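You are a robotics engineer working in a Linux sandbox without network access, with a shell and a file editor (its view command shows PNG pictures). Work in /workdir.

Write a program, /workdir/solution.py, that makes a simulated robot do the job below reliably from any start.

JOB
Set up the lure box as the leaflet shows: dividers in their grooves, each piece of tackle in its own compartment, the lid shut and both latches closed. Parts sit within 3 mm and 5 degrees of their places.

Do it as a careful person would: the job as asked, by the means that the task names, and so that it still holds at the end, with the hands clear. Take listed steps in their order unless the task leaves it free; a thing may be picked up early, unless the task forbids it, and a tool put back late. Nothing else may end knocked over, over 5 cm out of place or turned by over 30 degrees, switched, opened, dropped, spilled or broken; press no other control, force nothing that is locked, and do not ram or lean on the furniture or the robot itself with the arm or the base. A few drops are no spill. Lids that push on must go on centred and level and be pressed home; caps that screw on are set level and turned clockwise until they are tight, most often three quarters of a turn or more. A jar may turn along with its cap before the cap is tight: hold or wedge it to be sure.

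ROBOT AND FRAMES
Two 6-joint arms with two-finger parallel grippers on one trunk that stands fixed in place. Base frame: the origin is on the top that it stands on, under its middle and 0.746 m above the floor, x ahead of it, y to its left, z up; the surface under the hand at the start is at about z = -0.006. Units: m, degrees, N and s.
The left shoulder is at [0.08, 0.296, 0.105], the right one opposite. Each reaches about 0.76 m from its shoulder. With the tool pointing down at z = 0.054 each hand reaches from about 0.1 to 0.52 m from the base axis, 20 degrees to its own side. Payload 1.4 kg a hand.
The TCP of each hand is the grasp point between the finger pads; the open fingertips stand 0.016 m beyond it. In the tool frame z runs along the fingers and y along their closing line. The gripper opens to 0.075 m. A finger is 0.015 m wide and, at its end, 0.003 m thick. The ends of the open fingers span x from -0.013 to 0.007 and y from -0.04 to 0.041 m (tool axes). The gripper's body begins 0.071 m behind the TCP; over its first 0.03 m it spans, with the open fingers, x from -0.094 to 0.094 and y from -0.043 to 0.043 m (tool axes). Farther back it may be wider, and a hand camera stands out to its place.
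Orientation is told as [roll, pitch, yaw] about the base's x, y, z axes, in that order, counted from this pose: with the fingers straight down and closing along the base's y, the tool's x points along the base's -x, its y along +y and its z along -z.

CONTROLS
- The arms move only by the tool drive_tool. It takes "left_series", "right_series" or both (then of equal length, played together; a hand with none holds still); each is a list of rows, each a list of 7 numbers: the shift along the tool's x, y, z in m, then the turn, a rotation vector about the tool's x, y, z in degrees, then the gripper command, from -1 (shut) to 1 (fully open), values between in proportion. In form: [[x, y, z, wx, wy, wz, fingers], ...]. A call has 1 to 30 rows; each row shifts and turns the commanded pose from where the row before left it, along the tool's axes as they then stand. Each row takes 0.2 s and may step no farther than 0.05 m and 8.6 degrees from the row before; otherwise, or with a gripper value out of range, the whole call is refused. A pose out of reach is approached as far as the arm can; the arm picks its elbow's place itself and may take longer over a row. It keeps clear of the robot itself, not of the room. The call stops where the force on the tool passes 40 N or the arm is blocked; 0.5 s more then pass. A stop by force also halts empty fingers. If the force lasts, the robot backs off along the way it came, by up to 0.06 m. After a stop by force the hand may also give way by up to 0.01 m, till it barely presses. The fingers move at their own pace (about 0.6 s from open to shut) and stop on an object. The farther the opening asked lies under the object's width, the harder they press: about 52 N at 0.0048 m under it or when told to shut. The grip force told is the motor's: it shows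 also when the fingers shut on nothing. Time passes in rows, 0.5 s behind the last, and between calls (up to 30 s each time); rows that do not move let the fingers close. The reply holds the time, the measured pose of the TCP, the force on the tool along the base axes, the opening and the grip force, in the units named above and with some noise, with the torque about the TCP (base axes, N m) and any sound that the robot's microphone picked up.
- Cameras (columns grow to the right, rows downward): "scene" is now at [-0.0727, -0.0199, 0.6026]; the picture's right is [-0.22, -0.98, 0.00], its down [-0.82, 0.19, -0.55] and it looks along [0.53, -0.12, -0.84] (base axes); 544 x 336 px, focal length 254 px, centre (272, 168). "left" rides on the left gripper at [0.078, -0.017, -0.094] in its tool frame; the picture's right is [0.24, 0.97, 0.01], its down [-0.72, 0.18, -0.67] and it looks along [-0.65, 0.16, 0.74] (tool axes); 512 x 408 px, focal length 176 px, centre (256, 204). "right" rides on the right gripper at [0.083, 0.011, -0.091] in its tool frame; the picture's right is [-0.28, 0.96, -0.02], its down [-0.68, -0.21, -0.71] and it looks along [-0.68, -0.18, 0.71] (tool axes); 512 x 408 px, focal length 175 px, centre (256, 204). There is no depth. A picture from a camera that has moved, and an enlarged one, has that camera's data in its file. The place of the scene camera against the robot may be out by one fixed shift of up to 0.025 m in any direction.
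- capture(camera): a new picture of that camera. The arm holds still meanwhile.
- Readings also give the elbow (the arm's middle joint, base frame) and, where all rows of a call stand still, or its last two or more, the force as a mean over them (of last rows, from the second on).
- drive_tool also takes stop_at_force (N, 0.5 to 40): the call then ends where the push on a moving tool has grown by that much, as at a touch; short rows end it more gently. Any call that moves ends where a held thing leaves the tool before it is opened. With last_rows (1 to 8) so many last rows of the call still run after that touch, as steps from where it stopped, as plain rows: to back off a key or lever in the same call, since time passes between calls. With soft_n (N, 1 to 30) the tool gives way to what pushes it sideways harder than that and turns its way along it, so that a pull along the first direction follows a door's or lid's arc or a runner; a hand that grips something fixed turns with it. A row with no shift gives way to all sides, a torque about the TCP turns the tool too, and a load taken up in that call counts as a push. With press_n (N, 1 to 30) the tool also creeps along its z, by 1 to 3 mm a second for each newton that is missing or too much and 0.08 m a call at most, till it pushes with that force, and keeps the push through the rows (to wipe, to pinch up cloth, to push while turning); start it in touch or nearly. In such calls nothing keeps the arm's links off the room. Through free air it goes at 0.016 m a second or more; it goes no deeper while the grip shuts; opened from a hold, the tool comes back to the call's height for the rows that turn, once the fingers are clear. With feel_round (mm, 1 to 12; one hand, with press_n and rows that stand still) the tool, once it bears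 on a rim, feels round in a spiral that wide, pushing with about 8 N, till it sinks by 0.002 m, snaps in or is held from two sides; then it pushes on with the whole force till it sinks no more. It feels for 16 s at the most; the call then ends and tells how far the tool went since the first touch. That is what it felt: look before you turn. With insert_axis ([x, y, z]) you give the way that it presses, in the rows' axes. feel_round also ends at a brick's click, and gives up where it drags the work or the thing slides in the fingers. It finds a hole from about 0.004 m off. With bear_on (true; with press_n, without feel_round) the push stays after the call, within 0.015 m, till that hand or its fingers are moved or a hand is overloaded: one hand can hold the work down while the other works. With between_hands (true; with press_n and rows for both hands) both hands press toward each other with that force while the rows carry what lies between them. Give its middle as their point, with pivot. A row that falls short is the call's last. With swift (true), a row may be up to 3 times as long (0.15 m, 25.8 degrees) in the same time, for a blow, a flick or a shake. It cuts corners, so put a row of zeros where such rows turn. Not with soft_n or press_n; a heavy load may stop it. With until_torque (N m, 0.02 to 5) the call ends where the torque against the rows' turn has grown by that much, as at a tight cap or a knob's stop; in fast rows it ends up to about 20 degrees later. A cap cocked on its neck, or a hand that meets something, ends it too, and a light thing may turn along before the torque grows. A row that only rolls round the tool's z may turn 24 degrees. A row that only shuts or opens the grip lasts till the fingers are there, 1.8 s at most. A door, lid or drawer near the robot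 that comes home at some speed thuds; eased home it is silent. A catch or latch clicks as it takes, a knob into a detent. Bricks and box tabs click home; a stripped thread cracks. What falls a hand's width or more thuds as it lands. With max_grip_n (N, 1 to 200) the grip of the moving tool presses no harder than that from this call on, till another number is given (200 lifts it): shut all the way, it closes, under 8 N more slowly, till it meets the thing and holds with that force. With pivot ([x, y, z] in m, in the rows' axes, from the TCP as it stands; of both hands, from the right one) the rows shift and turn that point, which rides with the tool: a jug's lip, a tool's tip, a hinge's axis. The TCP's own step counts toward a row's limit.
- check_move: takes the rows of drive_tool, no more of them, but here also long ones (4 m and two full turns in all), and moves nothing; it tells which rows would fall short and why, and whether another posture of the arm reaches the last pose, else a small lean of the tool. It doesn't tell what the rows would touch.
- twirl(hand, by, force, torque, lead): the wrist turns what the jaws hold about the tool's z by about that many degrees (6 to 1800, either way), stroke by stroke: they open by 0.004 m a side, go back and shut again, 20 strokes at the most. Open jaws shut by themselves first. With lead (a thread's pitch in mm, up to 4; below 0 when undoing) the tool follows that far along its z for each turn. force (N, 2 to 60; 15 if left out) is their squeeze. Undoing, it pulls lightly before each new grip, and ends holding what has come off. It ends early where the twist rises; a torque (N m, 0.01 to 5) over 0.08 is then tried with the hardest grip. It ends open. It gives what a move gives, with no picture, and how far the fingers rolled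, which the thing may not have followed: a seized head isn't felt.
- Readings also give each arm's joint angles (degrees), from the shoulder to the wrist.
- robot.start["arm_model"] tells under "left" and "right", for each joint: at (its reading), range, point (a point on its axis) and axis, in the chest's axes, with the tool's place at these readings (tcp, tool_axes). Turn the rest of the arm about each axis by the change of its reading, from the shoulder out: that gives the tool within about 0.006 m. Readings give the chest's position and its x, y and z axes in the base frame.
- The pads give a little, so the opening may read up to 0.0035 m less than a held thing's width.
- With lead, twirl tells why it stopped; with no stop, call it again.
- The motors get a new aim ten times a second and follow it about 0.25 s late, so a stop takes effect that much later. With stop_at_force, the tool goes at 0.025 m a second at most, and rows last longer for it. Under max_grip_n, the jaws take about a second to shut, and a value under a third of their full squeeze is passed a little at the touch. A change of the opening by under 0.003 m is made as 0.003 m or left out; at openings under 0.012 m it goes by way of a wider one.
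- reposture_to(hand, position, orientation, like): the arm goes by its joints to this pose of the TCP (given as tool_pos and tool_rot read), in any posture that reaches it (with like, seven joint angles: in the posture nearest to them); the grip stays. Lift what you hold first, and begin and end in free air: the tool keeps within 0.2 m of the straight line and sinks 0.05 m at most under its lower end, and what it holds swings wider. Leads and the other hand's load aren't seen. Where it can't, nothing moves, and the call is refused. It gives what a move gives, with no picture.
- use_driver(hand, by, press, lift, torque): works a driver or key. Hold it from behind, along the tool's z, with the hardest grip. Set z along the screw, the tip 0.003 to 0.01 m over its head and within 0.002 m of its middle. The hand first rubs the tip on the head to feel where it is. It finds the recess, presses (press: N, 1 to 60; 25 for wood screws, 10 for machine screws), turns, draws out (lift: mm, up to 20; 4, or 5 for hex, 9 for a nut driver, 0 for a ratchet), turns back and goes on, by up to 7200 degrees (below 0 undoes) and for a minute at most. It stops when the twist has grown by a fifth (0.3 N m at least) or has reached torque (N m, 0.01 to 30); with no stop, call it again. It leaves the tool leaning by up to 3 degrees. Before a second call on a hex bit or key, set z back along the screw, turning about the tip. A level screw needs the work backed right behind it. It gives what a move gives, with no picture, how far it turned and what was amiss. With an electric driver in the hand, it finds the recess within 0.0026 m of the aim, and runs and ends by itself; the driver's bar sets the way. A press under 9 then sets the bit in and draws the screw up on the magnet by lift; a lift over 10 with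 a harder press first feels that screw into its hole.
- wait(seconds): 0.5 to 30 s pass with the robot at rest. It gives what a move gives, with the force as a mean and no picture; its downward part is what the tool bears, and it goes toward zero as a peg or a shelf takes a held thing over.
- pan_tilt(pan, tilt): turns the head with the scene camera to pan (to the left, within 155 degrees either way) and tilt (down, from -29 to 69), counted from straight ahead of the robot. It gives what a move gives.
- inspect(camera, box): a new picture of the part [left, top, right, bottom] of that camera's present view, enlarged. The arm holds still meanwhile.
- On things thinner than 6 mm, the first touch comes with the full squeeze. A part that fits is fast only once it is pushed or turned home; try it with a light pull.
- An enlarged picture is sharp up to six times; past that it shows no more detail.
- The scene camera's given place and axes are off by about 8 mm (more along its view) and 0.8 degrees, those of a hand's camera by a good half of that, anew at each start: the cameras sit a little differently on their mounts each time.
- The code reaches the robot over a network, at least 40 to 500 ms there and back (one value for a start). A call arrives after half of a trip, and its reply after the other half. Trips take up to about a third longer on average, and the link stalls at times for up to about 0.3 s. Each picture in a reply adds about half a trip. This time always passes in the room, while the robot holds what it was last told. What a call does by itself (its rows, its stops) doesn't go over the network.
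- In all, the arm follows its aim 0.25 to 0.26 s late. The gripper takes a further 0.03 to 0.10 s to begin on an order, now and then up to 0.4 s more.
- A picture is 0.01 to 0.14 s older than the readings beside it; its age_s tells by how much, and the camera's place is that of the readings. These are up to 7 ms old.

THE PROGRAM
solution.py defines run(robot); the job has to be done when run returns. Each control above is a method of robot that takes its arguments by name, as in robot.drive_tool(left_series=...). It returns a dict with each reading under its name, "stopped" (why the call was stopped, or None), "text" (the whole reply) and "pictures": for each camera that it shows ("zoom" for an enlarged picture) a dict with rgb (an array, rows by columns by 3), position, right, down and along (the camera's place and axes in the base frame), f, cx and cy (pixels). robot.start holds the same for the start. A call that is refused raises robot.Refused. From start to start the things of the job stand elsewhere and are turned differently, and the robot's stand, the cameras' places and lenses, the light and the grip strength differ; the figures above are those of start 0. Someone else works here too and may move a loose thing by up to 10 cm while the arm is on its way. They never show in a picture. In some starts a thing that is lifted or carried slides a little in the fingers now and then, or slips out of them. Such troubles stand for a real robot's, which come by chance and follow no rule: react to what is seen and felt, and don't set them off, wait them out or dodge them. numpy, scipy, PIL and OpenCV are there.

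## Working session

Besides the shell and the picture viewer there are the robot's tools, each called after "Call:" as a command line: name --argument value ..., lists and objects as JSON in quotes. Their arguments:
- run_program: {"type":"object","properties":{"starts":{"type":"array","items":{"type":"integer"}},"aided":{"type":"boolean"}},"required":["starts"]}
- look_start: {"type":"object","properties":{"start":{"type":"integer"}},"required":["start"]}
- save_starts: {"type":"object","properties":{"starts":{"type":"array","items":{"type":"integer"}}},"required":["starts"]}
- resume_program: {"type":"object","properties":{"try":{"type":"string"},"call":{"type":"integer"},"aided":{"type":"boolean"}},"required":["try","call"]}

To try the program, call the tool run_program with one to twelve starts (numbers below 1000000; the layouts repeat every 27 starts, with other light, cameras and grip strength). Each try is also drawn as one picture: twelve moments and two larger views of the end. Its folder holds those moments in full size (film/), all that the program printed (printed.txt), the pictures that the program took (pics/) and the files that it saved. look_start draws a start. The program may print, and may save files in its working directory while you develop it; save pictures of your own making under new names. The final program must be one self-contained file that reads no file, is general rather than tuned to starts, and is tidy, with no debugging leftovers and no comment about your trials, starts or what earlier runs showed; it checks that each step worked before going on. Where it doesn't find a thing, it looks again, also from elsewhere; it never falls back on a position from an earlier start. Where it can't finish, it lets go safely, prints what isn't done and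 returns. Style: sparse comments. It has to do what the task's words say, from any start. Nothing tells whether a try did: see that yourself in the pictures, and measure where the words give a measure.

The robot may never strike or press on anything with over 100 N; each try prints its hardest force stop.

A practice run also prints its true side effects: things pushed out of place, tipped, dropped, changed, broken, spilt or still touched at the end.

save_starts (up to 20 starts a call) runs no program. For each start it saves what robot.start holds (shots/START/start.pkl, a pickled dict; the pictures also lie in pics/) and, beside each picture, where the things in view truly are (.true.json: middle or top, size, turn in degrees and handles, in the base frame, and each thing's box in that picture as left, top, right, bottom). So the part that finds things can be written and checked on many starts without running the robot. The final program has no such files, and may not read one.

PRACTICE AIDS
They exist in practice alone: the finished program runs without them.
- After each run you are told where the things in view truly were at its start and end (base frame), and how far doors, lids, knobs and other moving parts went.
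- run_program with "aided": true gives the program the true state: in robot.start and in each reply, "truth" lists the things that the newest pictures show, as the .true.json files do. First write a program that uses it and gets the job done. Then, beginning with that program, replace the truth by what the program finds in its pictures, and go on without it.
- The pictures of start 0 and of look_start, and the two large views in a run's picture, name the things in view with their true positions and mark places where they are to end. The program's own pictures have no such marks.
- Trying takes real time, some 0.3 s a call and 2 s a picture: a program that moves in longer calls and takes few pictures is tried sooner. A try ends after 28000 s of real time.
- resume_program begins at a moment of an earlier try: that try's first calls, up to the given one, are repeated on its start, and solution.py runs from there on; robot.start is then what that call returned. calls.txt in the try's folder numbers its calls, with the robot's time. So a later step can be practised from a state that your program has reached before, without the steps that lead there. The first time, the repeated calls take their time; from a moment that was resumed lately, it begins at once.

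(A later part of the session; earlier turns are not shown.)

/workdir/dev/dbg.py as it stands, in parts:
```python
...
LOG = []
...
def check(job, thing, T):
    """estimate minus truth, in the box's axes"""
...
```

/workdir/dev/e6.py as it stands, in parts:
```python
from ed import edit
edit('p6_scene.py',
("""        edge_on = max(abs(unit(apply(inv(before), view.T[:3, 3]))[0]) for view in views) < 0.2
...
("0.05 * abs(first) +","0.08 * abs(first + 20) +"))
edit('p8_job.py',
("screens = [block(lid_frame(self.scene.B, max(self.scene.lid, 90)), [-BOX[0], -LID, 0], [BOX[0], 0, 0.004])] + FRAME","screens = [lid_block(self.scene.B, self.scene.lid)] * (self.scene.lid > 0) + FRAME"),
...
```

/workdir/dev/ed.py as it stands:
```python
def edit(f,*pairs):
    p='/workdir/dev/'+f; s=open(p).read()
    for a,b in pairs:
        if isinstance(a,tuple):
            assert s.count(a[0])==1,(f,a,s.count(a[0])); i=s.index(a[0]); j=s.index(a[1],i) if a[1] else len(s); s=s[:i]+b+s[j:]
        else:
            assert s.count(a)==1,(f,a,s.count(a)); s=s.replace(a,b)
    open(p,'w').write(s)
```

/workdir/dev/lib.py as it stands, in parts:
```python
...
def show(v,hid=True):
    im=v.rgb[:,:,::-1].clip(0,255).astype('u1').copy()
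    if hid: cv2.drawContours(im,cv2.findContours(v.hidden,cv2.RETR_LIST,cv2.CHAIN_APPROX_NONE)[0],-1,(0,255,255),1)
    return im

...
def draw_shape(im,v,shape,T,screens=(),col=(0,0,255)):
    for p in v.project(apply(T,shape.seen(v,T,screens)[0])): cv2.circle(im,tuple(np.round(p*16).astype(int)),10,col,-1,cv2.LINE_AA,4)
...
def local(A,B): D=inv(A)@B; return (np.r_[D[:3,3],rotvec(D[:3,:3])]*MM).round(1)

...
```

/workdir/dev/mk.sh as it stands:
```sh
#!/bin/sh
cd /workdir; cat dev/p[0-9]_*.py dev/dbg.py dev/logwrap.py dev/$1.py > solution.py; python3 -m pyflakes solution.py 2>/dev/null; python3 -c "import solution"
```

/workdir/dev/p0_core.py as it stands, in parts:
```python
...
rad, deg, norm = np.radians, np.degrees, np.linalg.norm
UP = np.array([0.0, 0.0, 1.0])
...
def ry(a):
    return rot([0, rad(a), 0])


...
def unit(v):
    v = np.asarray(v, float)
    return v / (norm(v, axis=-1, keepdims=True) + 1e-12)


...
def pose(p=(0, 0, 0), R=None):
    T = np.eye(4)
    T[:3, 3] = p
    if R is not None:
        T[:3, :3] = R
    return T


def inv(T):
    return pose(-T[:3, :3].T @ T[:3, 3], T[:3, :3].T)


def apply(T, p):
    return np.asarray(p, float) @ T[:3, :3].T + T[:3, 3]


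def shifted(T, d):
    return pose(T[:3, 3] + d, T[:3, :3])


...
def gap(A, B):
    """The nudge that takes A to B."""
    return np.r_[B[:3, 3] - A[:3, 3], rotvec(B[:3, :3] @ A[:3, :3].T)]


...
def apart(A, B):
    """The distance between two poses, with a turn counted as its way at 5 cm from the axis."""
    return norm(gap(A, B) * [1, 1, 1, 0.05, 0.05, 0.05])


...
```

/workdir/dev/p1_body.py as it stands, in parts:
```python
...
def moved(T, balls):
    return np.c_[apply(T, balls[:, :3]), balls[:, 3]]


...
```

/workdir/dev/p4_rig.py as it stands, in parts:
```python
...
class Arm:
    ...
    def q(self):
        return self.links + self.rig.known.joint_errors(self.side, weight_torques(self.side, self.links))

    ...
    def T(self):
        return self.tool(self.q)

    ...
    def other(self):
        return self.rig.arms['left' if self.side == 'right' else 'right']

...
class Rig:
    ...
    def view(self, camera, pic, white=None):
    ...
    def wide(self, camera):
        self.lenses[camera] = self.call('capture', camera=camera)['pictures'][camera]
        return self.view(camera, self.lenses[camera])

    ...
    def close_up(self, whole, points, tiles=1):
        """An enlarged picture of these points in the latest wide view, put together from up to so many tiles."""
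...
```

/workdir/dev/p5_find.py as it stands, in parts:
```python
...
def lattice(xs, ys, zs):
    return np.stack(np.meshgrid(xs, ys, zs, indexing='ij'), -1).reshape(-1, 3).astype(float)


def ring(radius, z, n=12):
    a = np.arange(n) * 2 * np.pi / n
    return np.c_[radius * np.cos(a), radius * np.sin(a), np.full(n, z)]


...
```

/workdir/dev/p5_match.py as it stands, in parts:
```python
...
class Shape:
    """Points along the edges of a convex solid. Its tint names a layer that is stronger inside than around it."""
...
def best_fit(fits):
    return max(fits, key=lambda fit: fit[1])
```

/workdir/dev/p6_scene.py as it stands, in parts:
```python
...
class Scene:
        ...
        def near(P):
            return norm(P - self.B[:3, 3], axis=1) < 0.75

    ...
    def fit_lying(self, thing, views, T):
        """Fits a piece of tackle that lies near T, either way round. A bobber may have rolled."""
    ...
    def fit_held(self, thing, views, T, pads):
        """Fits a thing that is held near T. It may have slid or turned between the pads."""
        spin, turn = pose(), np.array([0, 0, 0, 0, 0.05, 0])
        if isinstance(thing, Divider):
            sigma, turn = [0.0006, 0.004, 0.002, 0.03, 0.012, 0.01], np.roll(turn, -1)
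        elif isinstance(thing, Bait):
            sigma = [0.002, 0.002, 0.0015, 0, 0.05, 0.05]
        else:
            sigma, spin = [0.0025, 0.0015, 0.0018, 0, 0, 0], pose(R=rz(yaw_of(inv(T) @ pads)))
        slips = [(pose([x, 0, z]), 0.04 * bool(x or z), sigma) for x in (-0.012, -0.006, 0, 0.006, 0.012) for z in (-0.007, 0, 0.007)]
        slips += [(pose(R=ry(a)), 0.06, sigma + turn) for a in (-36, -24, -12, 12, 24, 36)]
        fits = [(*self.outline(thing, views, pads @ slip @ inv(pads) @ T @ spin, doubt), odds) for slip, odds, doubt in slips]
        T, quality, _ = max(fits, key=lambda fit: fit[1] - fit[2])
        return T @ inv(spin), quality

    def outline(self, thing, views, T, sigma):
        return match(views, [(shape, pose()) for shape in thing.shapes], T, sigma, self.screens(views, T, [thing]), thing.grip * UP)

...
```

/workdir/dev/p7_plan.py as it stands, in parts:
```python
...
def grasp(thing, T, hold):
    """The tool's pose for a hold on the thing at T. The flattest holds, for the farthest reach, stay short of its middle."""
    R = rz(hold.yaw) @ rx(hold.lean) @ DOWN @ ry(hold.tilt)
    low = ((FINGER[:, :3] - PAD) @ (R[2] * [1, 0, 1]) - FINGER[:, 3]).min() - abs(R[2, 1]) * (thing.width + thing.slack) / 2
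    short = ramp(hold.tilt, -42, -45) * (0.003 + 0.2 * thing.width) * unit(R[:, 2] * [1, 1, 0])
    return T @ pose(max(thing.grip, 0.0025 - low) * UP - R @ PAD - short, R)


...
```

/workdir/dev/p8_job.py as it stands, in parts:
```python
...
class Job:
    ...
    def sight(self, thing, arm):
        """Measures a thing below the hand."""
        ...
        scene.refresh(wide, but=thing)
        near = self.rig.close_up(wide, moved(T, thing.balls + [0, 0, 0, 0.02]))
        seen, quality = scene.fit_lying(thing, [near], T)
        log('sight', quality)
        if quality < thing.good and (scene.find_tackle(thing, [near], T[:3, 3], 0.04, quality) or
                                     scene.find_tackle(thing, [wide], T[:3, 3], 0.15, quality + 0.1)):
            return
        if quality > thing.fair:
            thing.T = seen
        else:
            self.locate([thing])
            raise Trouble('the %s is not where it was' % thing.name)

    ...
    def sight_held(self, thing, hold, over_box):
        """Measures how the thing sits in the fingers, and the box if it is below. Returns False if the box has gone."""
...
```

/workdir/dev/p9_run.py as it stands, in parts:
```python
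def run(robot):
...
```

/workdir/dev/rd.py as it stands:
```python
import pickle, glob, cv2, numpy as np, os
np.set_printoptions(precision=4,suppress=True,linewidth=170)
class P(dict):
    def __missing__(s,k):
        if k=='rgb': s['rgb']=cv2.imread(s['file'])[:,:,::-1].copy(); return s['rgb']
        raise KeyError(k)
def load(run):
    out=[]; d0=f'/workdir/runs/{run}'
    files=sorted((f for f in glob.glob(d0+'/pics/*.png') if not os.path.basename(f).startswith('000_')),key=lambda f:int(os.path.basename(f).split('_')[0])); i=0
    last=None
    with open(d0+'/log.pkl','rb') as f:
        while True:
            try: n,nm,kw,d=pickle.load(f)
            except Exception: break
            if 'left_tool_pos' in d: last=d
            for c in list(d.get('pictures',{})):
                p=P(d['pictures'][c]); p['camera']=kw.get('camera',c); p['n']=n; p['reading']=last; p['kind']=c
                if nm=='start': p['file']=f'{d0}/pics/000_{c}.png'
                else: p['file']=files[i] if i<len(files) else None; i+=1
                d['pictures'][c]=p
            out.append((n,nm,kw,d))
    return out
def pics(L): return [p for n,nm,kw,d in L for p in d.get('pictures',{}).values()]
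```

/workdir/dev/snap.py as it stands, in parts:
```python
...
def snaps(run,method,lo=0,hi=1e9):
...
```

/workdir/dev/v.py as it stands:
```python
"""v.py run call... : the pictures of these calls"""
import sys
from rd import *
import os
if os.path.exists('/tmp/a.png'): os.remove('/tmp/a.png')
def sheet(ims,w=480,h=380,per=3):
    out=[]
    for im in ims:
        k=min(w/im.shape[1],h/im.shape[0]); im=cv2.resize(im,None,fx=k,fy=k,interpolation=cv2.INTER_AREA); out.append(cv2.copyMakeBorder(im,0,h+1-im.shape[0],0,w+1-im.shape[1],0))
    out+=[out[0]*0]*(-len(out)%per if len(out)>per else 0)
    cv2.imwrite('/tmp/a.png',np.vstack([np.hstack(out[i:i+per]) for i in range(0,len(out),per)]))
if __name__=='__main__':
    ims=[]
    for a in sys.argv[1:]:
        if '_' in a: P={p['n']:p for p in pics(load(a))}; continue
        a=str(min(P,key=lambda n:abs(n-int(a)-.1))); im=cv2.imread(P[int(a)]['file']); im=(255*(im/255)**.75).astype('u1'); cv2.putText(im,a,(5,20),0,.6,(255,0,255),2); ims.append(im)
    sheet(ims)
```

View /tmp/a.png

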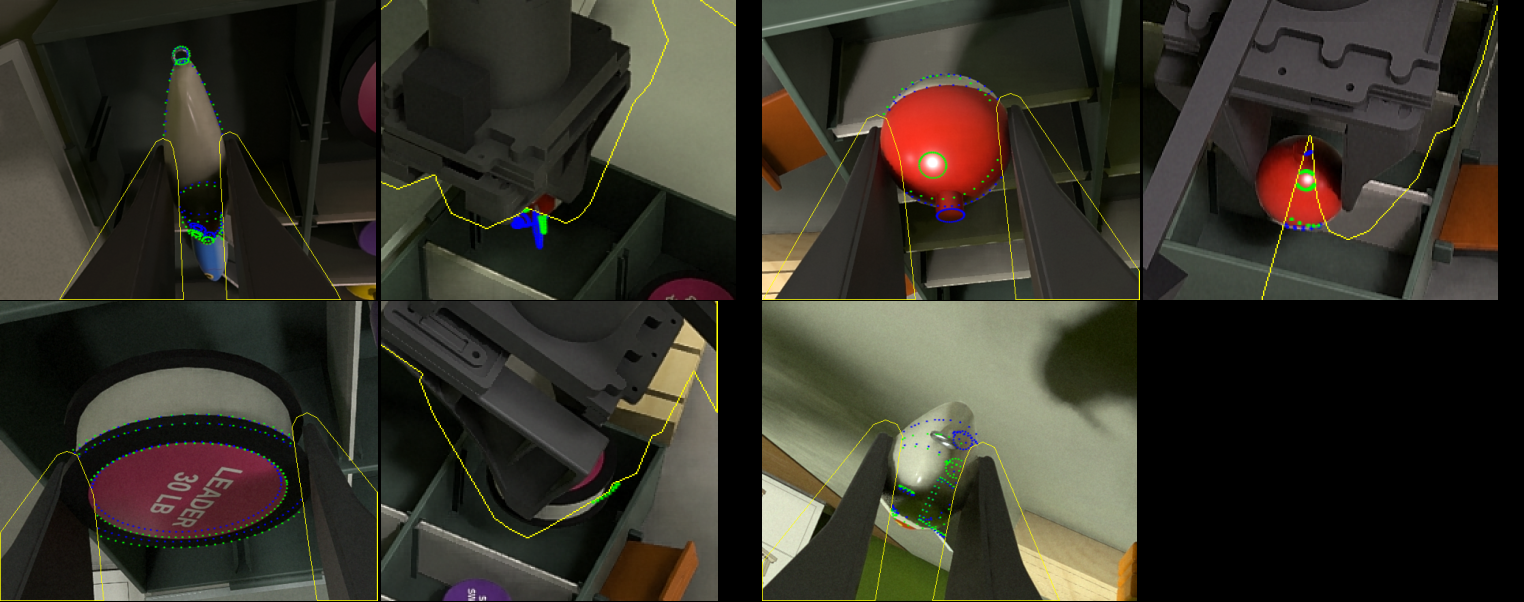

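```bash
cd /workdir/dev; python3 - <<'E'
from ed import edit
edit('p6_scene.py',(("        slips = [(pose([x, 0, z])","    def outline(self"),'''
        def fit(slip, doubt, odds):
            S, quality = self.outline(thing, views, pads @ slip @ inv(pads) @ T @ spin, doubt)
            return quality - odds - 18 * norm(apply(S, thing.grip * UP) - apply(T, thing.grip * UP)), S @ inv(spin), quality

        fits = [fit(pose(), sigma, 0)]
        if fits[0][2] < 0.4:
            fits += [fit(pose(p), sigma, 0.02) for p in lattice(np.linspace(-0.012, 0.012, 5), [0], [-0.007, 0, 0.007])]
            fits += [fit(pose(R=ry(a)), sigma + turn, 0.05 + abs(a) / 1000) for a in (-36, -24, -12, 12, 24, 36)]
        return max(fits, key=lambda found: found[0])[1:]

'''))
E
nohup python3 b8.py 037_start232 037_start235 037_start236 037_start237 037_start238 037_start240 037_start241 037_start242 038_start218 038_start219 038_start223 038_start225 038_start228 038_start229 > /tmp/b8 2>&1 & 
cat > b9.py <<'E'
"""hover fits: table plane against free height, judged by the later held fit"""
from snap import *
def one(run):
    res=[]; H=list(snaps(run,'sight_held'))
    for i,job,(th,arm) in snaps(run,'sight'):
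        if th.T is None or isinstance(th,Divider): continue
        nxt=[h for h in H if i<h[0]<i+22 and h[2][0].name==th.name]
        if not nxt: continue
        job.rig.robot.i=i; sc=job.scene; T=th.T; wide=job.rig.wide(arm.side); near=job.rig.close_up(wide,moved(T,th.balls+[0,0,0,.02]))
        A,qa=sc.fit_lying(th,[near],T); eye=near.T[:3,3]; ray=unit(apply(A,th.grip*UP)-eye)
        F,qf=best_fit(sc.outline(th,[near],shifted(A,s*ray),[.003,.003,.002,0,0,.03*(not th.alike)]) for s in (-.016,-.008,0,.008,.016))
        j,job2,(t2,hold,*o)=nxt[0]
        if apart(job2.origin,A)>.004: continue
        job2.rig.robot.i=j; o0=job2.offset
        try: job2.sight_held(t2,hold,*(o or [True]))
        except (Trouble,KeyError): continue
        G=grasp(th,A,hold); obs=G[:3,:3]@gap(o0,job2.offset)[:3]
        res.append((arm.q[2],run[-3:],i,th.name[:12],hold.tilt,-ray[2],qa,qf,gap(A,F)[:3]@ray*1e3,obs@ray*1e3,check(job,th,A)[10:].split('yaw')[0],check(job,th,F)[10:].split('yaw')[0]))
    return res
if __name__=='__main__':
    from multiprocessing import Pool
    with Pool(2,maxtasksperchild=1) as P: R=sum(P.map(one,sys.argv[1:],1),[])
    pickle.dump(R,open('/tmp/b9.pkl','wb'))
E
wait; cat /tmp/b8; timeout 280 python3 b9.py 037_start236 037_start237 037_start238 037_start242 038_start216 038_start218 038_start219 038_start223 038_start225 038_start228 038_start229; python3 - <<'E'
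import pickle,numpy as np
R=pickle.load(open('/tmp/b9.pkl','rb'))
for r in sorted(R,key=lambda r:r[5]):
    if r[5]<.5: print('q%.0f %s %d %s t%d s%.2f q %.2f %.2f free %.1f obs %.1f %s %s'%r)
for k in ('bob','tub','shot','spoo','cra'):
    x=np.array([(r[8],r[9]) for r in R if r[5]>=.5 and k in r[3]]); print(k,len(x),x.mean(0).round(1),x.std(0).round(1))
E
```

```text
226 1.55581673900638
037_start232 589 white crankbait (0, 0, 180) | 0.275 [-1.3 -0. 2.5 0. 2.8 1.4] E [0.7 3.3 1.3] yaw 0.7 tilt 0 | 0.337 [-2.8 -0.3 1.3 0. 5. 2.8] E [-0.4 3. 0. ] yaw 2.1 tilt 0
037_start235 550 white crankbait (0, 0, 180) | 0.232 [ 1.2 -0.4 -1.2 0. 0.5 1.6] E [ 0.5 2.5 -2. ] yaw 0.5 tilt 1 | 0.342 [ 4.3 -0.7 4.9 0. -0.8 0.6] E [3.5 2.1 4.1] yaw -0.5 tilt 1
037_start237 577 white crankbait (0, 0, 180) | 0.384 [1.8 0.4 2.2 0. 1. 2.5] E [ 0.9 2.2 -1.4] yaw 0.3 tilt 1 | 0.391 [-1.1 0.1 2. -0. 5.3 4.2] E [-1.3 1.9 -1.6] yaw 2.0 tilt 1
037_start242 458 yellow bobber (-15, 0, 0) | 0.231 [ 1.6 0. -0.6 0. 0. 0. ] E [-1.8 0.1 0.5] yaw 0.0 tilt 41 | 0.327 [ 11. -0.5 3.7 -0.1 -43.5 0. ] E [-4.1 -0.4 0.2] yaw 0.0 tilt 41
038_start218 415 leader spool (-22, 0, 90) | 0.357 [ 0.3 -1.1 -2.3 0. 0. 0. ] E [ 2. 1.9 -1.3] yaw 0.0 tilt 1 | 0.397 [ 0.7 1.1 -3.8 0. 0. -0. ] E [ 2.4 4.1 -2.9] yaw 0.0 tilt 1
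038_start219 483 blue crankbait (30, 0, 0) | 0.328 [-1.3 1.6 -0.8 -0. -1.4 2. ] E [ 4.3 -1.4 -2.4] yaw 1.9 tilt 20 | 0.456 [ 1.9 -0. 1.5 -0.1 -20.8 1.1] E [ 2.6 -1.3 -0.8] yaw 1.0 tilt 20
038_start223 415 swivel tub (-30, 0, 45) | 0.249 [ 6.8 4.2 -1.4 0. 0. 0. ] E [ 5.6 18.1 -2. ] yaw 0.0 tilt 1 | 0.345 [ 2. 1.2 -0.4 3.2 -3.2 0. ] E [ 3.9 11.6 -0.9] yaw 0.0 tilt 1
038_start225 595 yellow bobber (-30, 0, 0) | 0.322 [17. -2.9 0.5 0. 0. 0. ] E [19.5 17.6 -2.7] yaw 0.0 tilt 0 | 0.440 [-4.8 0.2 4.5 0. -0. 0. ] E [3.3 2.7 1.4] yaw 0.0 tilt 0
038_start228 412 yellow bobber (-42, 20, 0) | 0.275 [ 3.5 -0.5 2.7 0. 0. 0. ] E [ 9.8 -0.6 0.7] yaw 0.0 tilt 1 | 0.437 [-7.9 0. 3.6 0. 0. -0. ] E [-1.4 -3.1 1.5] yaw 0.0 tilt 1
q74 225 449 red bobber t-45 s0.34 q 0.58 0.60 free -1.0 obs -1.9 [ 3.9 -3.3  0.3]  [ 3.1 -2.8  0.7] 
q42 228 400 yellow bobbe t-42 s0.35 q 0.48 0.64 free -5.9 obs -7.5 [  8.1 -11.5   0.3]  [ 2.6 -9.8  1.8] 
q38 216 371 yellow bobbe t-42 s0.39 q 0.39 0.57 free 5.1 obs 3.5 [-2.3  3.  -0.2]  [ 2.5  2.1 -1.7] 
q148 223 585 white crankb t-43 s0.41 q 0.19 0.20 free -8.1 obs 0.0 [-1.7 -5.   0. ]  [-8.1 -8.   4.1] 
q147 229 672 orange crank t-30 s0.48 q 0.28 0.29 free -8.0 obs -0.9 [3.9 0.7 0. ]  [-0.2 -4.6  4.6] 
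bob 23 [-0.1 -0.5] [2.  1.3]
tub 12 [ 0.6 -0.4] [2.3 0.6]
shot 12 [ 1.2 -0.5] [1.1 1.2]
spoo 8 [-1.4 -0.5] [1.9 1.4]
cra 29 [ 0.8 -0.7] [3.2 0.9]
```

```bash
cd /workdir/dev; python3 - <<'E'
from ed import edit
edit('p6_scene.py',(("        fits = [fit(pose(), sigma, 0)]","    def outline(self"),'''        plain, others = fit(pose(), sigma, 0), []
        if plain[2] < 0.4:
            others += [fit(pose(p), sigma, 0.02) for p in lattice(np.linspace(-0.012, 0.012, 5), [0], [-0.007, 0, 0.007])]
            others += [fit(pose(R=ry(a)), sigma + turn, 0.05 + abs(a) / 1000) for a in (-36, -24, -12, 12, 24, 36)]
        return max([plain] + [other for other in others if other[2] > 0.22 + thing.good / 2], key=lambda found: found[0])[1:]

    def fit_depth(self, thing, view, T, quality):
        """At a flat angle, a thing's size tells its distance better than the table's height does."""
        ray = unit(apply(T, thing.grip * UP) - view.T[:3, 3])
        fits = [self.outline(thing, [view], shifted(T, s * ray), [0.003, 0.003, 0.002, 0, 0, 0])
                for s in np.linspace(-0.024, 0.024, 7) if ray[2] > -0.55]
        return best_fit([(T, quality + 0.05)] + fits)[0]

'''))
edit('p8_job.py',("            thing.T = seen\n","            thing.T = scene.fit_depth(thing, near, seen, quality)\n"))
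E
cat > k15.py <<'E'
from snap import *
lib.LOG[:]=[print]
for run,c in (('038_start223',396),('038_start223',408),('038_start225',576),('038_start225',588),('038_start228',402),('038_start216',373)):
    i,job,(th,arm)=list(snaps(run,'sight',c-6,c-1))[-1]; job.rig.robot.i=i; b=th.T
    job.sight(th,arm); print(local(b,th.T),check(job,th,th.T))
E
python3 k15.py
```

```text
sight 0.440
[11.2  6.5  0.1  0.   0.   0. ] est-truth [ 3.9 14.8  0.2] yaw 0.0 tilt 0
sight 0.428
[-2.4 -2.8 -0.1  0.   0.   0. ] est-truth [ 4.  11.1  0.1] yaw 0.0 tilt 0
sight 0.540
[ 9.7 -7.8  3.8  0.   0.   0. ] est-truth [6.3 8.8 2.9] yaw 0.0 tilt 0
sight 0.545
[-1.9 -2.2  3.8  0.   0.   0. ] est-truth [ 7.6 11.7  3.9] yaw 0.0 tilt 0
sight 0.475
[ 1.7 -4.7  2.   0.   0.   0. ] est-truth [ 2.6 -9.8  1.8] yaw 0.0 tilt 0
sight 0.387
[ 0.5  0.5 -1.5  0.   0.   0. ] est-truth [ 2.5  2.1 -1.7] yaw 0.0 tilt 0
```

```bash
cd /workdir/dev; cat > k15.py <<'E'
from snap import *
from v import sheet
ims=[]
for run,c in (('038_start223',396),('038_start223',408)):
    i,job,(th,arm)=list(snaps(run,'sight',c-6,c-1))[-1]; job.rig.robot.i=i; T=th.T; sc=job.scene
    wide=job.rig.wide(arm.side); near=job.rig.close_up(wide,moved(T,th.balls+[0,0,0,.02]))
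    A,qa=sc.fit_lying(th,[near],T); ray=unit(apply(A,th.grip*UP)-near.T[:3,3]); print(ray[2])
    for shapes in (th.shapes,th.shapes+[Shape(np.vstack([ring(.015,0,40),ring(.016,.0277,40),ring(.016,.0205,40)]))]):
        th.shapes=shapes
        F=[sc.outline(th,[near],shifted(A,s*ray),[.003,.003,.002,0,0,0]) for s in np.linspace(-.024,.024,7)]
        print([(round(float(gap(A,f)[:3]@ray*1e3)),round(float(q),2)) for f,q in F])
    im=show(near); [draw_shape(im,near,s,A,[],(0,255,0)) for s in th.shapes]; ims.append(im)
sheet(ims,640,510)
E
python3 k15.py
```

```text
-0.5740391501235944
[(-23, 0.21), (-7, 0.51), (-5, 0.54), (-4, 0.54), (-1, 0.46), (15, 0.21), (23, 0.17)]
[(-21, 0.2), (-8, 0.45), (-4, 0.53), (-3, 0.53), (-1, 0.46), (16, 0.2), (23, 0.19)]
-0.5713564579168303
[(-21, 0.17), (-5, 0.55), (-4, 0.57), (-3, 0.57), (-2, 0.56), (16, 0.21), (24, 0.16)]
[(-24, 0.18), (-4, 0.51), (-3, 0.55), (-2, 0.57), (-1, 0.55), (14, 0.24), (24, 0.17)]
```

```bash
cd /workdir/dev; sed -i 's/if ray\[2\] > -0.55\]/if ray[2] > -0.63 and thing.alike]/' p6_scene.py; ./mk.sh r10; python3 -c "
import importlib.util as u; s=u.spec_from_file_location('s','/workdir/solution.py'); m=u.module_from_spec(s); s.loader.exec_module(m)"; df -h /workdir | tail -1
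```

```text
/dev/vda        252G  7.8G   74G  10% /
```

Call:
run_program --starts '[216,219,221,231,238,241,242,266]' --aided true

```text
start 216: the program ran to its end; ended at 1639 s after 853 calls; force stops 0; side effects: none; picture: runs/039_start216/film.png
truly, at the start (base frame, m): lure box middle [0.359, -0.044, 0.021], turned 4.0 degrees; divider middle [0.463, -0.333, 0.024], turned -30.0 degrees; divider middle [0.492, -0.35, 0.024], turned -30.0 degrees; divider middle [0.522, -0.367, 0.024], turned -30.0 degrees; divider middle [0.551, -0.384, 0.024], turned -30.0 degrees; divider middle [0.581, -0.401, 0.024], turned -30.0 degrees; divider middle [0.621, -0.397, 0.024], turned -29.0 degrees; round bobber middle [0.33, -0.441, 0.016], turned -35.0 degrees; split shot tub middle [0.531, -0.217, 0.013], turned -176.0 degrees; round bobber middle [0.707, -0.245, 0.016], turned 85.0 degrees; swivel tub middle [0.627, -0.259, 0.013], turned 138.0 degrees; leader spool middle [0.226, -0.245, 0.008], turned -155.0 degrees; small crankbait middle [0.168, 0.064, 0.008], turned -3.0 degrees; small crankbait middle [0.096, 0.1, 0.008], turned -145.0 degrees; small crankbait middle [0.101, -0.046, 0.008], turned 1.0 degrees; lure box lid middle [0.347, 0.103, 0.11], turned to 130.0 degrees (shut 0.0, open 130.0)
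truly, at the end (base frame, m): lure box middle [0.359, -0.044, 0.021], turned 4.0 degrees; divider middle [0.318, -0.086, 0.022], turned 4.0 degrees; divider middle [0.274, -0.09, 0.022], turned -175.0 degrees; divider middle [0.361, -0.082, 0.022], turned -176.0 degrees; divider middle [0.406, -0.079, 0.022], turned 4.0 degrees; divider middle [0.312, -0.002, 0.022], turned 4.0 degrees; divider middle [0.399, 0.004, 0.022], turned 4.0 degrees; round bobber middle [0.251, -0.091, 0.02], turned -30.0 degrees; split shot tub middle [0.295, -0.088, 0.017], turned -169.0 degrees; round bobber middle [0.338, -0.084, 0.02], turned 150.0 degrees; swivel tub middle [0.384, -0.081, 0.017], turned 142.0 degrees; leader spool middle [0.45, -0.076, 0.012], turned 126.0 degrees; small crankbait middle [0.268, -0.008, 0.012], turned 5.0 degrees; small crankbait middle [0.356, -0.002, 0.012], turned 6.0 degrees; small crankbait middle [0.443, 0.006, 0.012], turned 6.0 degrees; lure box lid middle [0.358, -0.042, 0.046], turned to -0.0 degrees (shut 0.0, open 130.0)
truly, parts that move: lure box lid turns from 0 (shut) to 130 (open) degrees: 130 at the start, -0 to 130 on the way, -0 at the end; left lure box latch turns from 0 (shut) to 70 (open) degrees: 70 at the start, -0 to 70 on the way, -0 at the end; right lure box latch turns from 0 (shut) to 70 (open) degrees: 70 at the start, -0 to 70 on the way, -0 at the end
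END 1770 151 339

start 219: the program ran to its end; ended at 983 s after 623 calls; force stops 0; side effects: none; picture: runs/039_start219/film.png
truly, at the start (base frame, m): lure box middle [0.283, -0.231, 0.019], turned -51.0 degrees; divider middle [0.448, -0.416, 0.022], turned -81.0 degrees; divider middle [0.453, -0.449, 0.022], turned -81.0 degrees; divider middle [0.458, -0.483, 0.022], turned -81.0 degrees; divider middle [0.464, -0.516, 0.022], turned -81.0 degrees; divider middle [0.469, -0.55, 0.022], turned -81.0 degrees; divider middle [0.474, -0.584, 0.022], turned -81.0 degrees; round bobber middle [0.392, -0.639, 0.013], turned -142.0 degrees; split shot tub middle [0.552, -0.3, 0.01], turned -69.0 degrees; round bobber middle [0.341, -0.504, 0.013], turned 103.0 degrees; swivel tub middle [0.536, -0.37, 0.01], turned -95.0 degrees; leader spool middle [0.205, -0.414, 0.005], turned -63.0 degrees; small crankbait middle [0.207, 0.116, 0.005], turned 14.0 degrees; small crankbait middle [-0.014, -0.222, 0.005], turned 146.0 degrees; small crankbait middle [0.097, -0.08, 0.005], turned -163.0 degrees; right lure box latch middle [0.25, -0.354, 0.024], turned to 70.0 degrees (shut 0.0, open 70.0)
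truly, at the end (base frame, m): lure box middle [0.285, -0.234, 0.019], turned -53.0 degrees; divider middle [0.201, -0.186, 0.02], turned -53.0 degrees; divider middle [0.228, -0.221, 0.02], turned -53.0 degrees; divider middle [0.281, -0.292, 0.02], turned -53.0 degrees; divider middle [0.255, -0.256, 0.02], turned -53.0 degrees; divider middle [0.348, -0.241, 0.02], turned -53.0 degrees; divider middle [0.295, -0.171, 0.02], turned -53.0 degrees; round bobber middle [0.189, -0.17, 0.017], turned -13.0 degrees; split shot tub middle [0.215, -0.205, 0.014], turned -92.0 degrees; round bobber middle [0.241, -0.238, 0.017], turned 51.0 degrees; swivel tub middle [0.269, -0.273, 0.014], turned -148.0 degrees; leader spool middle [0.307, -0.327, 0.009], turned -42.0 degrees; small crankbait middle [0.266, -0.138, 0.009], turned -52.0 degrees; small crankbait middle [-0.012, -0.223, 0.005], turned 145.0 degrees; small crankbait middle [0.097, -0.08, 0.005], turned -163.0 degrees
truly, parts that move: right lure box latch turns from 0 (shut) to 70 (open) degrees: 70 at the start, 70 to 70 on the way, 70 at the end; lure box lid turns from 0 (shut) to 130 (open) degrees: 130 at the start, 130 to 130 on the way, 130 at the end; left lure box latch turns from 0 (shut) to 70 (open) degrees: 70 at the start, 70 to 70 on the way, 70 at the end
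Could not stow the blue crankbait: the blue crankbait does not come down onto the table.
Not done: stow the blue crankbait; stow the white crankbait; put the box back; put the divider block back; check the tackle; shut the lid; close the left latch; close the right latch.
END 1192 99 330

start 221: the program ran to its end; ended at 1894 s after 930 calls; force stops 0; side effects: none; picture: runs/039_start221/film.png
truly, at the start (base frame, m): lure box middle [0.278, 0.109, 0.014], turned 99.0 degrees; divider middle [0.441, -0.135, 0.017], turned -4.0 degrees; divider middle [0.475, -0.137, 0.017], turned -4.0 degrees; divider middle [0.509, -0.14, 0.017], turned -4.0 degrees; divider middle [0.542, -0.142, 0.017], turned -4.0 degrees; divider middle [0.576, -0.145, 0.017], turned -4.0 degrees; divider middle [0.61, -0.148, 0.017], turned -4.0 degrees; round bobber middle [0.717, -0.149, 0.008], turned -128.0 degrees; split shot tub middle [0.428, -0.041, 0.005], turned 84.0 degrees; round bobber middle [0.219, -0.198, 0.008], turned 117.0 degrees; swivel tub middle [0.117, -0.18, 0.005], turned -101.0 degrees; leader spool middle [0.37, -0.236, 0.0], turned 12.0 degrees; small crankbait middle [0.006, 0.134, 0.0], turned -82.0 degrees; small crankbait middle [0.293, -0.129, 0.0], turned -16.0 degrees; small crankbait middle [0.105, -0.105, 0.0], turned 99.0 degrees; right lure box latch middle [0.368, 0.199, 0.02], turned to 70.0 degrees (shut 0.0, open 70.0)
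truly, at the end (base frame, m): lure box middle [0.264, 0.102, 0.014], turned 101.0 degrees; divider middle [0.318, 0.023, 0.015], turned -79.0 degrees; divider middle [0.31, 0.066, 0.015], turned -79.0 degrees; divider middle [0.301, 0.11, 0.015], turned -79.0 degrees; divider middle [0.228, 0.05, 0.015], turned -79.0 degrees; divider middle [0.293, 0.153, 0.015], turned -79.0 degrees; divider middle [0.211, 0.137, 0.015], turned -79.0 degrees; round bobber middle [0.322, 0.0, 0.012], turned -161.0 degrees; split shot tub middle [0.313, 0.046, 0.009], turned -115.0 degrees; round bobber middle [0.305, 0.089, 0.012], turned 112.0 degrees; swivel tub middle [0.297, 0.13, 0.009], turned 165.0 degrees; leader spool middle [0.286, 0.197, 0.004], turned 66.0 degrees; small crankbait middle [0.239, 0.008, 0.004], turned 100.0 degrees; small crankbait middle [0.221, 0.094, 0.004], turned 101.0 degrees; small crankbait middle [0.204, 0.183, 0.004], turned 102.0 degrees; right lure box latch middle [0.333, 0.192, 0.031], turned to -0.0 degrees (shut 0.0, open 70.0)
truly, parts that move: right lure box latch turns from 0 (shut) to 70 (open) degrees: 70 at the start, -0 to 70 on the way, -0 at the end; lure box lid turns from 0 (shut) to 130 (open) degrees: 130 at the start, 72 to 130 on the way, 72 at the end; left lure box latch turns from 0 (shut) to 70 (open) degrees: 70 at the start, -0 to 70 on the way, -0 at the end
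END 2078 220 339

start 231: the program ran to its end; ended at 1433 s after 871 calls; force stops 0; side effects: none; picture: runs/039_start231/film.png
truly, at the start (base frame, m): lure box middle [0.332, -0.118, 0.016], turned -38.0 degrees; divider middle [0.422, -0.283, 0.019], turned -31.0 degrees; divider middle [0.451, -0.3, 0.019], turned -31.0 degrees; divider middle [0.48, -0.318, 0.019], turned -31.0 degrees; divider middle [0.509, -0.336, 0.019], turned -31.0 degrees; divider middle [0.538, -0.353, 0.019], turned -31.0 degrees; divider middle [0.567, -0.371, 0.019], turned -31.0 degrees; round bobber middle [0.223, -0.231, 0.011], turned -156.0 degrees; split shot tub middle [0.127, 0.075, 0.008], turned -57.0 degrees; round bobber middle [0.147, -0.239, 0.011], turned -139.0 degrees; swivel tub middle [0.537, -0.235, 0.008], turned -10.0 degrees; leader spool middle [0.427, -0.527, 0.003], turned 37.0 degrees; small crankbait middle [0.361, 0.073, 0.003], turned 115.0 degrees; small crankbait middle [0.175, 0.166, 0.003], turned -122.0 degrees; small crankbait middle [0.091, -0.15, 0.003], turned -87.0 degrees; right lure box latch middle [0.329, -0.245, 0.022], turned to 70.0 degrees (shut 0.0, open 70.0)
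truly, at the end (base frame, m): lure box middle [0.313, -0.116, 0.016], turned -38.0 degrees; divider middle [0.22, -0.092, 0.017], turned -38.0 degrees; divider middle [0.255, -0.119, 0.017], turned -38.0 degrees; divider middle [0.29, -0.146, 0.017], turned -38.0 degrees; divider middle [0.307, -0.054, 0.017], turned -38.0 degrees; divider middle [0.324, -0.174, 0.017], turned 142.0 degrees; divider middle [0.376, -0.108, 0.017], turned -38.0 degrees; round bobber middle [0.202, -0.079, 0.015], turned 98.0 degrees; split shot tub middle [0.238, -0.105, 0.012], turned -95.0 degrees; round bobber middle [0.273, -0.134, 0.015], turned 17.0 degrees; swivel tub middle [0.308, -0.159, 0.012], turned -47.0 degrees; leader spool middle [0.36, -0.2, 0.007], turned 74.0 degrees; small crankbait middle [0.271, -0.028, 0.007], turned -37.0 degrees; small crankbait middle [0.34, -0.083, 0.007], turned -39.0 degrees; small crankbait middle [0.41, -0.136, 0.007], turned -37.0 degrees
truly, parts that move: right lure box latch turns from 0 (shut) to 70 (open) degrees: 70 at the start, -0 to 70 on the way, -0 at the end; lure box lid turns from 0 (shut) to 130 (open) degrees: 130 at the start, 92.5 to 130 on the way, 92.6 at the end; left lure box latch turns from 0 (shut) to 70 (open) degrees: 70 at the start, -0 to 70 on the way, -0 at the end
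END 1671 135 329

start 238: the program ran to its end; ended at 1454 s after 894 calls; force stops 0; side effects: none; picture: runs/039_start238/film.png
truly, at the start (base frame, m): lure box middle [0.263, -0.281, 0.013], turned -178.0 degrees; divider middle [0.151, -0.514, 0.016], turned -95.0 degrees; divider middle [0.148, -0.548, 0.016], turned -95.0 degrees; divider middle [0.146, -0.582, 0.016], turned -95.0 degrees; divider middle [0.143, -0.616, 0.016], turned -95.0 degrees; divider middle [0.14, -0.65, 0.016], turned -95.0 degrees; divider middle [0.137, -0.684, 0.016], turned -95.0 degrees; round bobber middle [0.419, -0.395, 0.008], turned 93.0 degrees; split shot tub middle [0.459, -0.322, 0.005], turned -150.0 degrees; round bobber middle [0.359, -0.674, 0.008], turned -2.0 degrees; swivel tub middle [0.4, -0.456, 0.005], turned -127.0 degrees; leader spool middle [0.415, 0.024, 0.0], turned -170.0 degrees; small crankbait middle [0.308, -0.007, 0.0], turned -41.0 degrees; small crankbait middle [0.436, -0.133, 0.0], turned 79.0 degrees; small crankbait middle [0.225, -0.094, 0.0], turned -36.0 degrees; lead weight middle [0.369, 0.275, 0.002], turned -41.0 degrees
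truly, at the end (base frame, m): lure box middle [0.292, -0.281, 0.013], turned -164.0 degrees; divider middle [0.261, -0.336, 0.014], turned -164.0 degrees; divider middle [0.346, -0.313, 0.014], turned 16.0 degrees; divider middle [0.239, -0.256, 0.014], turned -164.0 degrees; divider middle [0.281, -0.244, 0.014], turned -164.0 degrees; divider middle [0.324, -0.232, 0.014], turned 16.0 degrees; divider middle [0.366, -0.22, 0.014], turned -164.0 degrees; round bobber middle [0.387, -0.213, 0.012], turned 140.0 degrees; split shot tub middle [0.346, -0.226, 0.009], turned -134.0 degrees; round bobber middle [0.303, -0.237, 0.012], turned 13.0 degrees; swivel tub middle [0.26, -0.249, 0.009], turned -36.0 degrees; leader spool middle [0.196, -0.267, 0.004], turned 145.0 degrees; small crankbait middle [0.388, -0.298, 0.004], turned -163.0 degrees; small crankbait middle [0.3, -0.324, 0.004], turned -164.0 degrees; small crankbait middle [0.215, -0.348, 0.004], turned -165.0 degrees; pine post middle [-0.325, -0.712, 0.008], turned -178.0 degrees
truly, parts that move: lure box lid turns from 0 (shut) to 130 (open) degrees: 130 at the start, 94.9 to 130 on the way, 94.9 at the end; left lure box latch turns from 0 (shut) to 70 (open) degrees: 70 at the start, -0 to 70 on the way, -0 at the end; right lure box latch turns from 0 (shut) to 70 (open) degrees: 70 at the start, -0 to 70 on the way, -0 at the end
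END 1730 156 390

start 241: the program ran to its end; ended at 1545 s after 859 calls; force stops 0; side effects: none; picture: runs/039_start241/film.png
truly, at the start (base frame, m): lure box middle [0.231, -0.065, 0.02], turned -59.0 degrees; divider middle [0.294, -0.243, 0.023], turned -55.0 degrees; divider middle [0.314, -0.271, 0.023], turned -55.0 degrees; divider middle [0.333, -0.299, 0.023], turned -55.0 degrees; divider middle [0.352, -0.327, 0.023], turned -55.0 degrees; divider middle [0.372, -0.355, 0.023], turned -55.0 degrees; divider middle [0.391, -0.383, 0.023], turned -55.0 degrees; round bobber middle [0.417, -0.213, 0.014], turned 137.0 degrees; split shot tub middle [0.141, -0.229, 0.011], turned 97.0 degrees; round bobber middle [0.325, -0.522, 0.014], turned -18.0 degrees; swivel tub middle [0.076, -0.152, 0.011], turned -110.0 degrees; leader spool middle [0.509, -0.406, 0.006], turned 12.0 degrees; small crankbait middle [0.292, 0.168, 0.006], turned 89.0 degrees; small crankbait middle [0.225, 0.277, 0.006], turned 66.0 degrees; small crankbait middle [0.144, 0.144, 0.006], turned 16.0 degrees; divider block middle [0.342, -0.312, 0.006], turned -55.0 degrees
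truly, at the end (base frame, m): lure box middle [0.231, -0.064, 0.02], turned -59.0 degrees; divider middle [0.292, -0.079, 0.021], turned -59.0 degrees; divider middle [0.176, -0.046, 0.021], turned -59.0 degrees; divider middle [0.198, -0.084, 0.021], turned -59.0 degrees; divider middle [0.248, -0.003, 0.021], turned -59.0 degrees; divider middle [0.22, -0.121, 0.021], turned -59.0 degrees; divider middle [0.154, -0.008, 0.021], turned -59.0 degrees; round bobber middle [0.142, 0.013, 0.018], turned -103.0 degrees; split shot tub middle [0.165, -0.027, 0.015], turned -144.0 degrees; round bobber middle [0.187, -0.064, 0.018], turned 103.0 degrees; swivel tub middle [0.211, -0.103, 0.015], turned -33.0 degrees; leader spool middle [0.245, -0.159, 0.01], turned -33.0 degrees; small crankbait middle [0.224, 0.034, 0.01], turned -60.0 degrees; small crankbait middle [0.269, -0.043, 0.01], turned -60.0 degrees; small crankbait middle [0.313, -0.117, 0.01], turned -59.0 degrees; pine post middle [-0.07, -0.77, 0.014], turned -158.0 degrees
truly, parts that move: lure box lid turns from 0 (shut) to 130 (open) degrees: 130 at the start, -0 to 130 on the way, -0 at the end; right lure box latch turns from 0 (shut) to 70 (open) degrees: 70 at the start, 10.5 to 70 on the way, 10.5 at the end; left lure box latch turns from 0 (shut) to 70 (open) degrees: 70 at the start, -0 to 70 on the way, -0 at the end
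Could not close the right latch: it did not come right in 12 tries.
Not done: close the right latch.
END 1606 129 329

start 242: the program ran to its end; ended at 1338 s after 856 calls; force stops 0; side effects: none; picture: runs/039_start242/film.png
truly, at the start (base frame, m): lure box middle [0.343, -0.163, 0.015], turned -60.0 degrees; divider middle [0.424, -0.383, 0.018], turned -67.0 degrees; divider middle [0.437, -0.414, 0.018], turned -67.0 degrees; divider middle [0.451, -0.446, 0.018], turned -67.0 degrees; divider middle [0.464, -0.477, 0.018], turned -67.0 degrees; divider middle [0.478, -0.508, 0.018], turned -67.0 degrees; divider middle [0.491, -0.539, 0.018], turned -67.0 degrees; round bobber middle [0.133, -0.371, 0.01], turned -126.0 degrees; split shot tub middle [0.52, -0.324, 0.007], turned -77.0 degrees; round bobber middle [0.629, -0.436, 0.01], turned 57.0 degrees; swivel tub middle [0.55, -0.401, 0.007], turned -74.0 degrees; leader spool middle [0.626, -0.526, 0.002], turned 5.0 degrees; small crankbait middle [0.148, 0.004, 0.002], turned -73.0 degrees; small crankbait middle [0.243, -0.306, 0.002], turned -139.0 degrees; small crankbait middle [0.277, 0.099, 0.002], turned 117.0 degrees; right lure box latch middle [0.292, -0.279, 0.021], turned to 70.0 degrees (shut 0.0, open 70.0)
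truly, at the end (base frame, m): lure box middle [0.342, -0.163, 0.015], turned -59.0 degrees; divider middle [0.309, -0.183, 0.016], turned -59.0 degrees; divider middle [0.265, -0.107, 0.016], turned -59.0 degrees; divider middle [0.287, -0.145, 0.016], turned -59.0 degrees; divider middle [0.359, -0.102, 0.016], turned -59.0 degrees; divider middle [0.332, -0.22, 0.016], turned -59.0 degrees; divider middle [0.403, -0.178, 0.016], turned -60.0 degrees; round bobber middle [0.252, -0.088, 0.014], turned 70.0 degrees; split shot tub middle [0.277, -0.125, 0.011], turned -138.0 degrees; round bobber middle [0.298, -0.163, 0.014], turned -3.0 degrees; swivel tub middle [0.321, -0.2, 0.011], turned 47.0 degrees; leader spool middle [0.355, -0.259, 0.006], turned 82.0 degrees; small crankbait middle [0.334, -0.065, 0.006], turned -60.0 degrees; small crankbait middle [0.38, -0.142, 0.006], turned -60.0 degrees; small crankbait middle [0.425, -0.218, 0.006], turned -60.0 degrees
truly, parts that move: right lure box latch turns from 0 (shut) to 70 (open) degrees: 70 at the start, -0 to 70 on the way, -0 at the end; lure box lid turns from 0 (shut) to 130 (open) degrees: 130 at the start, 87.1 to 130 on the way, 87.1 at the end; left lure box latch turns from 0 (shut) to 70 (open) degrees: 70 at the start, -0 to 70 on the way, -0 at the end
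END 1531 121 377

start 266: the program ran to its end; ended at 671 s after 375 calls; force stops 0; side effects: none; picture: runs/039_start266/film.png
truly, at the start (base frame, m): lure box middle [0.308, 0.014, 0.022], turned -8.0 degrees; divider middle [0.486, -0.108, 0.025], turned -4.0 degrees; divider middle [0.52, -0.111, 0.025], turned -4.0 degrees; divider middle [0.554, -0.113, 0.025], turned -4.0 degrees; divider middle [0.588, -0.116, 0.025], turned -4.0 degrees; divider middle [0.622, -0.118, 0.025], turned -4.0 degrees; divider middle [0.656, -0.121, 0.025], turned -4.0 degrees; round bobber middle [0.702, -0.143, 0.017], turned 61.0 degrees; split shot tub middle [0.539, 0.006, 0.014], turned -101.0 degrees; round bobber middle [0.682, 0.01, 0.017], turned -176.0 degrees; swivel tub middle [0.555, 0.072, 0.014], turned 54.0 degrees; leader spool middle [0.262, -0.167, 0.009], turned -16.0 degrees; small crankbait middle [0.107, -0.044, 0.009], turned -156.0 degrees; small crankbait middle [0.33, -0.215, 0.009], turned -92.0 degrees; small crankbait middle [0.037, 0.096, 0.009], turned 175.0 degrees; lure box lid middle [0.328, 0.16, 0.111], turned to 130.0 degrees (shut 0.0, open 130.0)
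truly, at the end (base frame, m): lure box middle [0.308, 0.016, 0.022], turned -7.0 degrees; divider middle [0.216, -0.01, 0.023], turned -7.0 degrees; divider middle [0.26, -0.016, 0.023], turned -7.0 degrees; divider middle [0.303, -0.021, 0.023], turned -7.0 degrees; divider middle [0.346, -0.027, 0.023], turned -7.0 degrees; divider middle [0.27, 0.066, 0.023], turned -7.0 degrees; divider middle [0.357, 0.056, 0.023], turned -7.0 degrees; round bobber middle [0.702, -0.143, 0.017], turned 61.0 degrees; split shot tub middle [0.539, 0.006, 0.014], turned -101.0 degrees; round bobber middle [0.682, 0.01, 0.017], turned -176.0 degrees; swivel tub middle [0.555, 0.072, 0.014], turned 54.0 degrees; leader spool middle [0.262, -0.167, 0.009], turned -16.0 degrees; small crankbait middle [0.107, -0.044, 0.009], turned -156.0 degrees; small crankbait middle [0.33, -0.215, 0.009], turned -92.0 degrees; small crankbait middle [0.037, 0.096, 0.009], turned 175.0 degrees; lure box lid middle [0.327, 0.162, 0.111], turned to 130.0 degrees (shut 0.0, open 130.0)
truly, parts that move: lure box lid turns from 0 (shut) to 130 (open) degrees: 130 at the start, 130 to 130 on the way, 130 at the end; left lure box latch turns from 0 (shut) to 70 (open) degrees: 70 at the start, 70 to 70 on the way, 70 at the end; right lure box latch turns from 0 (shut) to 70 (open) degrees: 70 at the start, 70 to 70 on the way, 70 at the end
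Could not stow the red bobber: the red bobber is out of reach.
Not done: stow the red bobber; stow the split shot tub; stow the yellow bobber; stow the swivel tub; stow the leader spool; stow the orange crankbait; stow the blue crankbait; stow the white crankbait; put the box back; put the divider block back; check the tackle; shut the lid; close the left latch; close the right latch.
END 907 134 363
```

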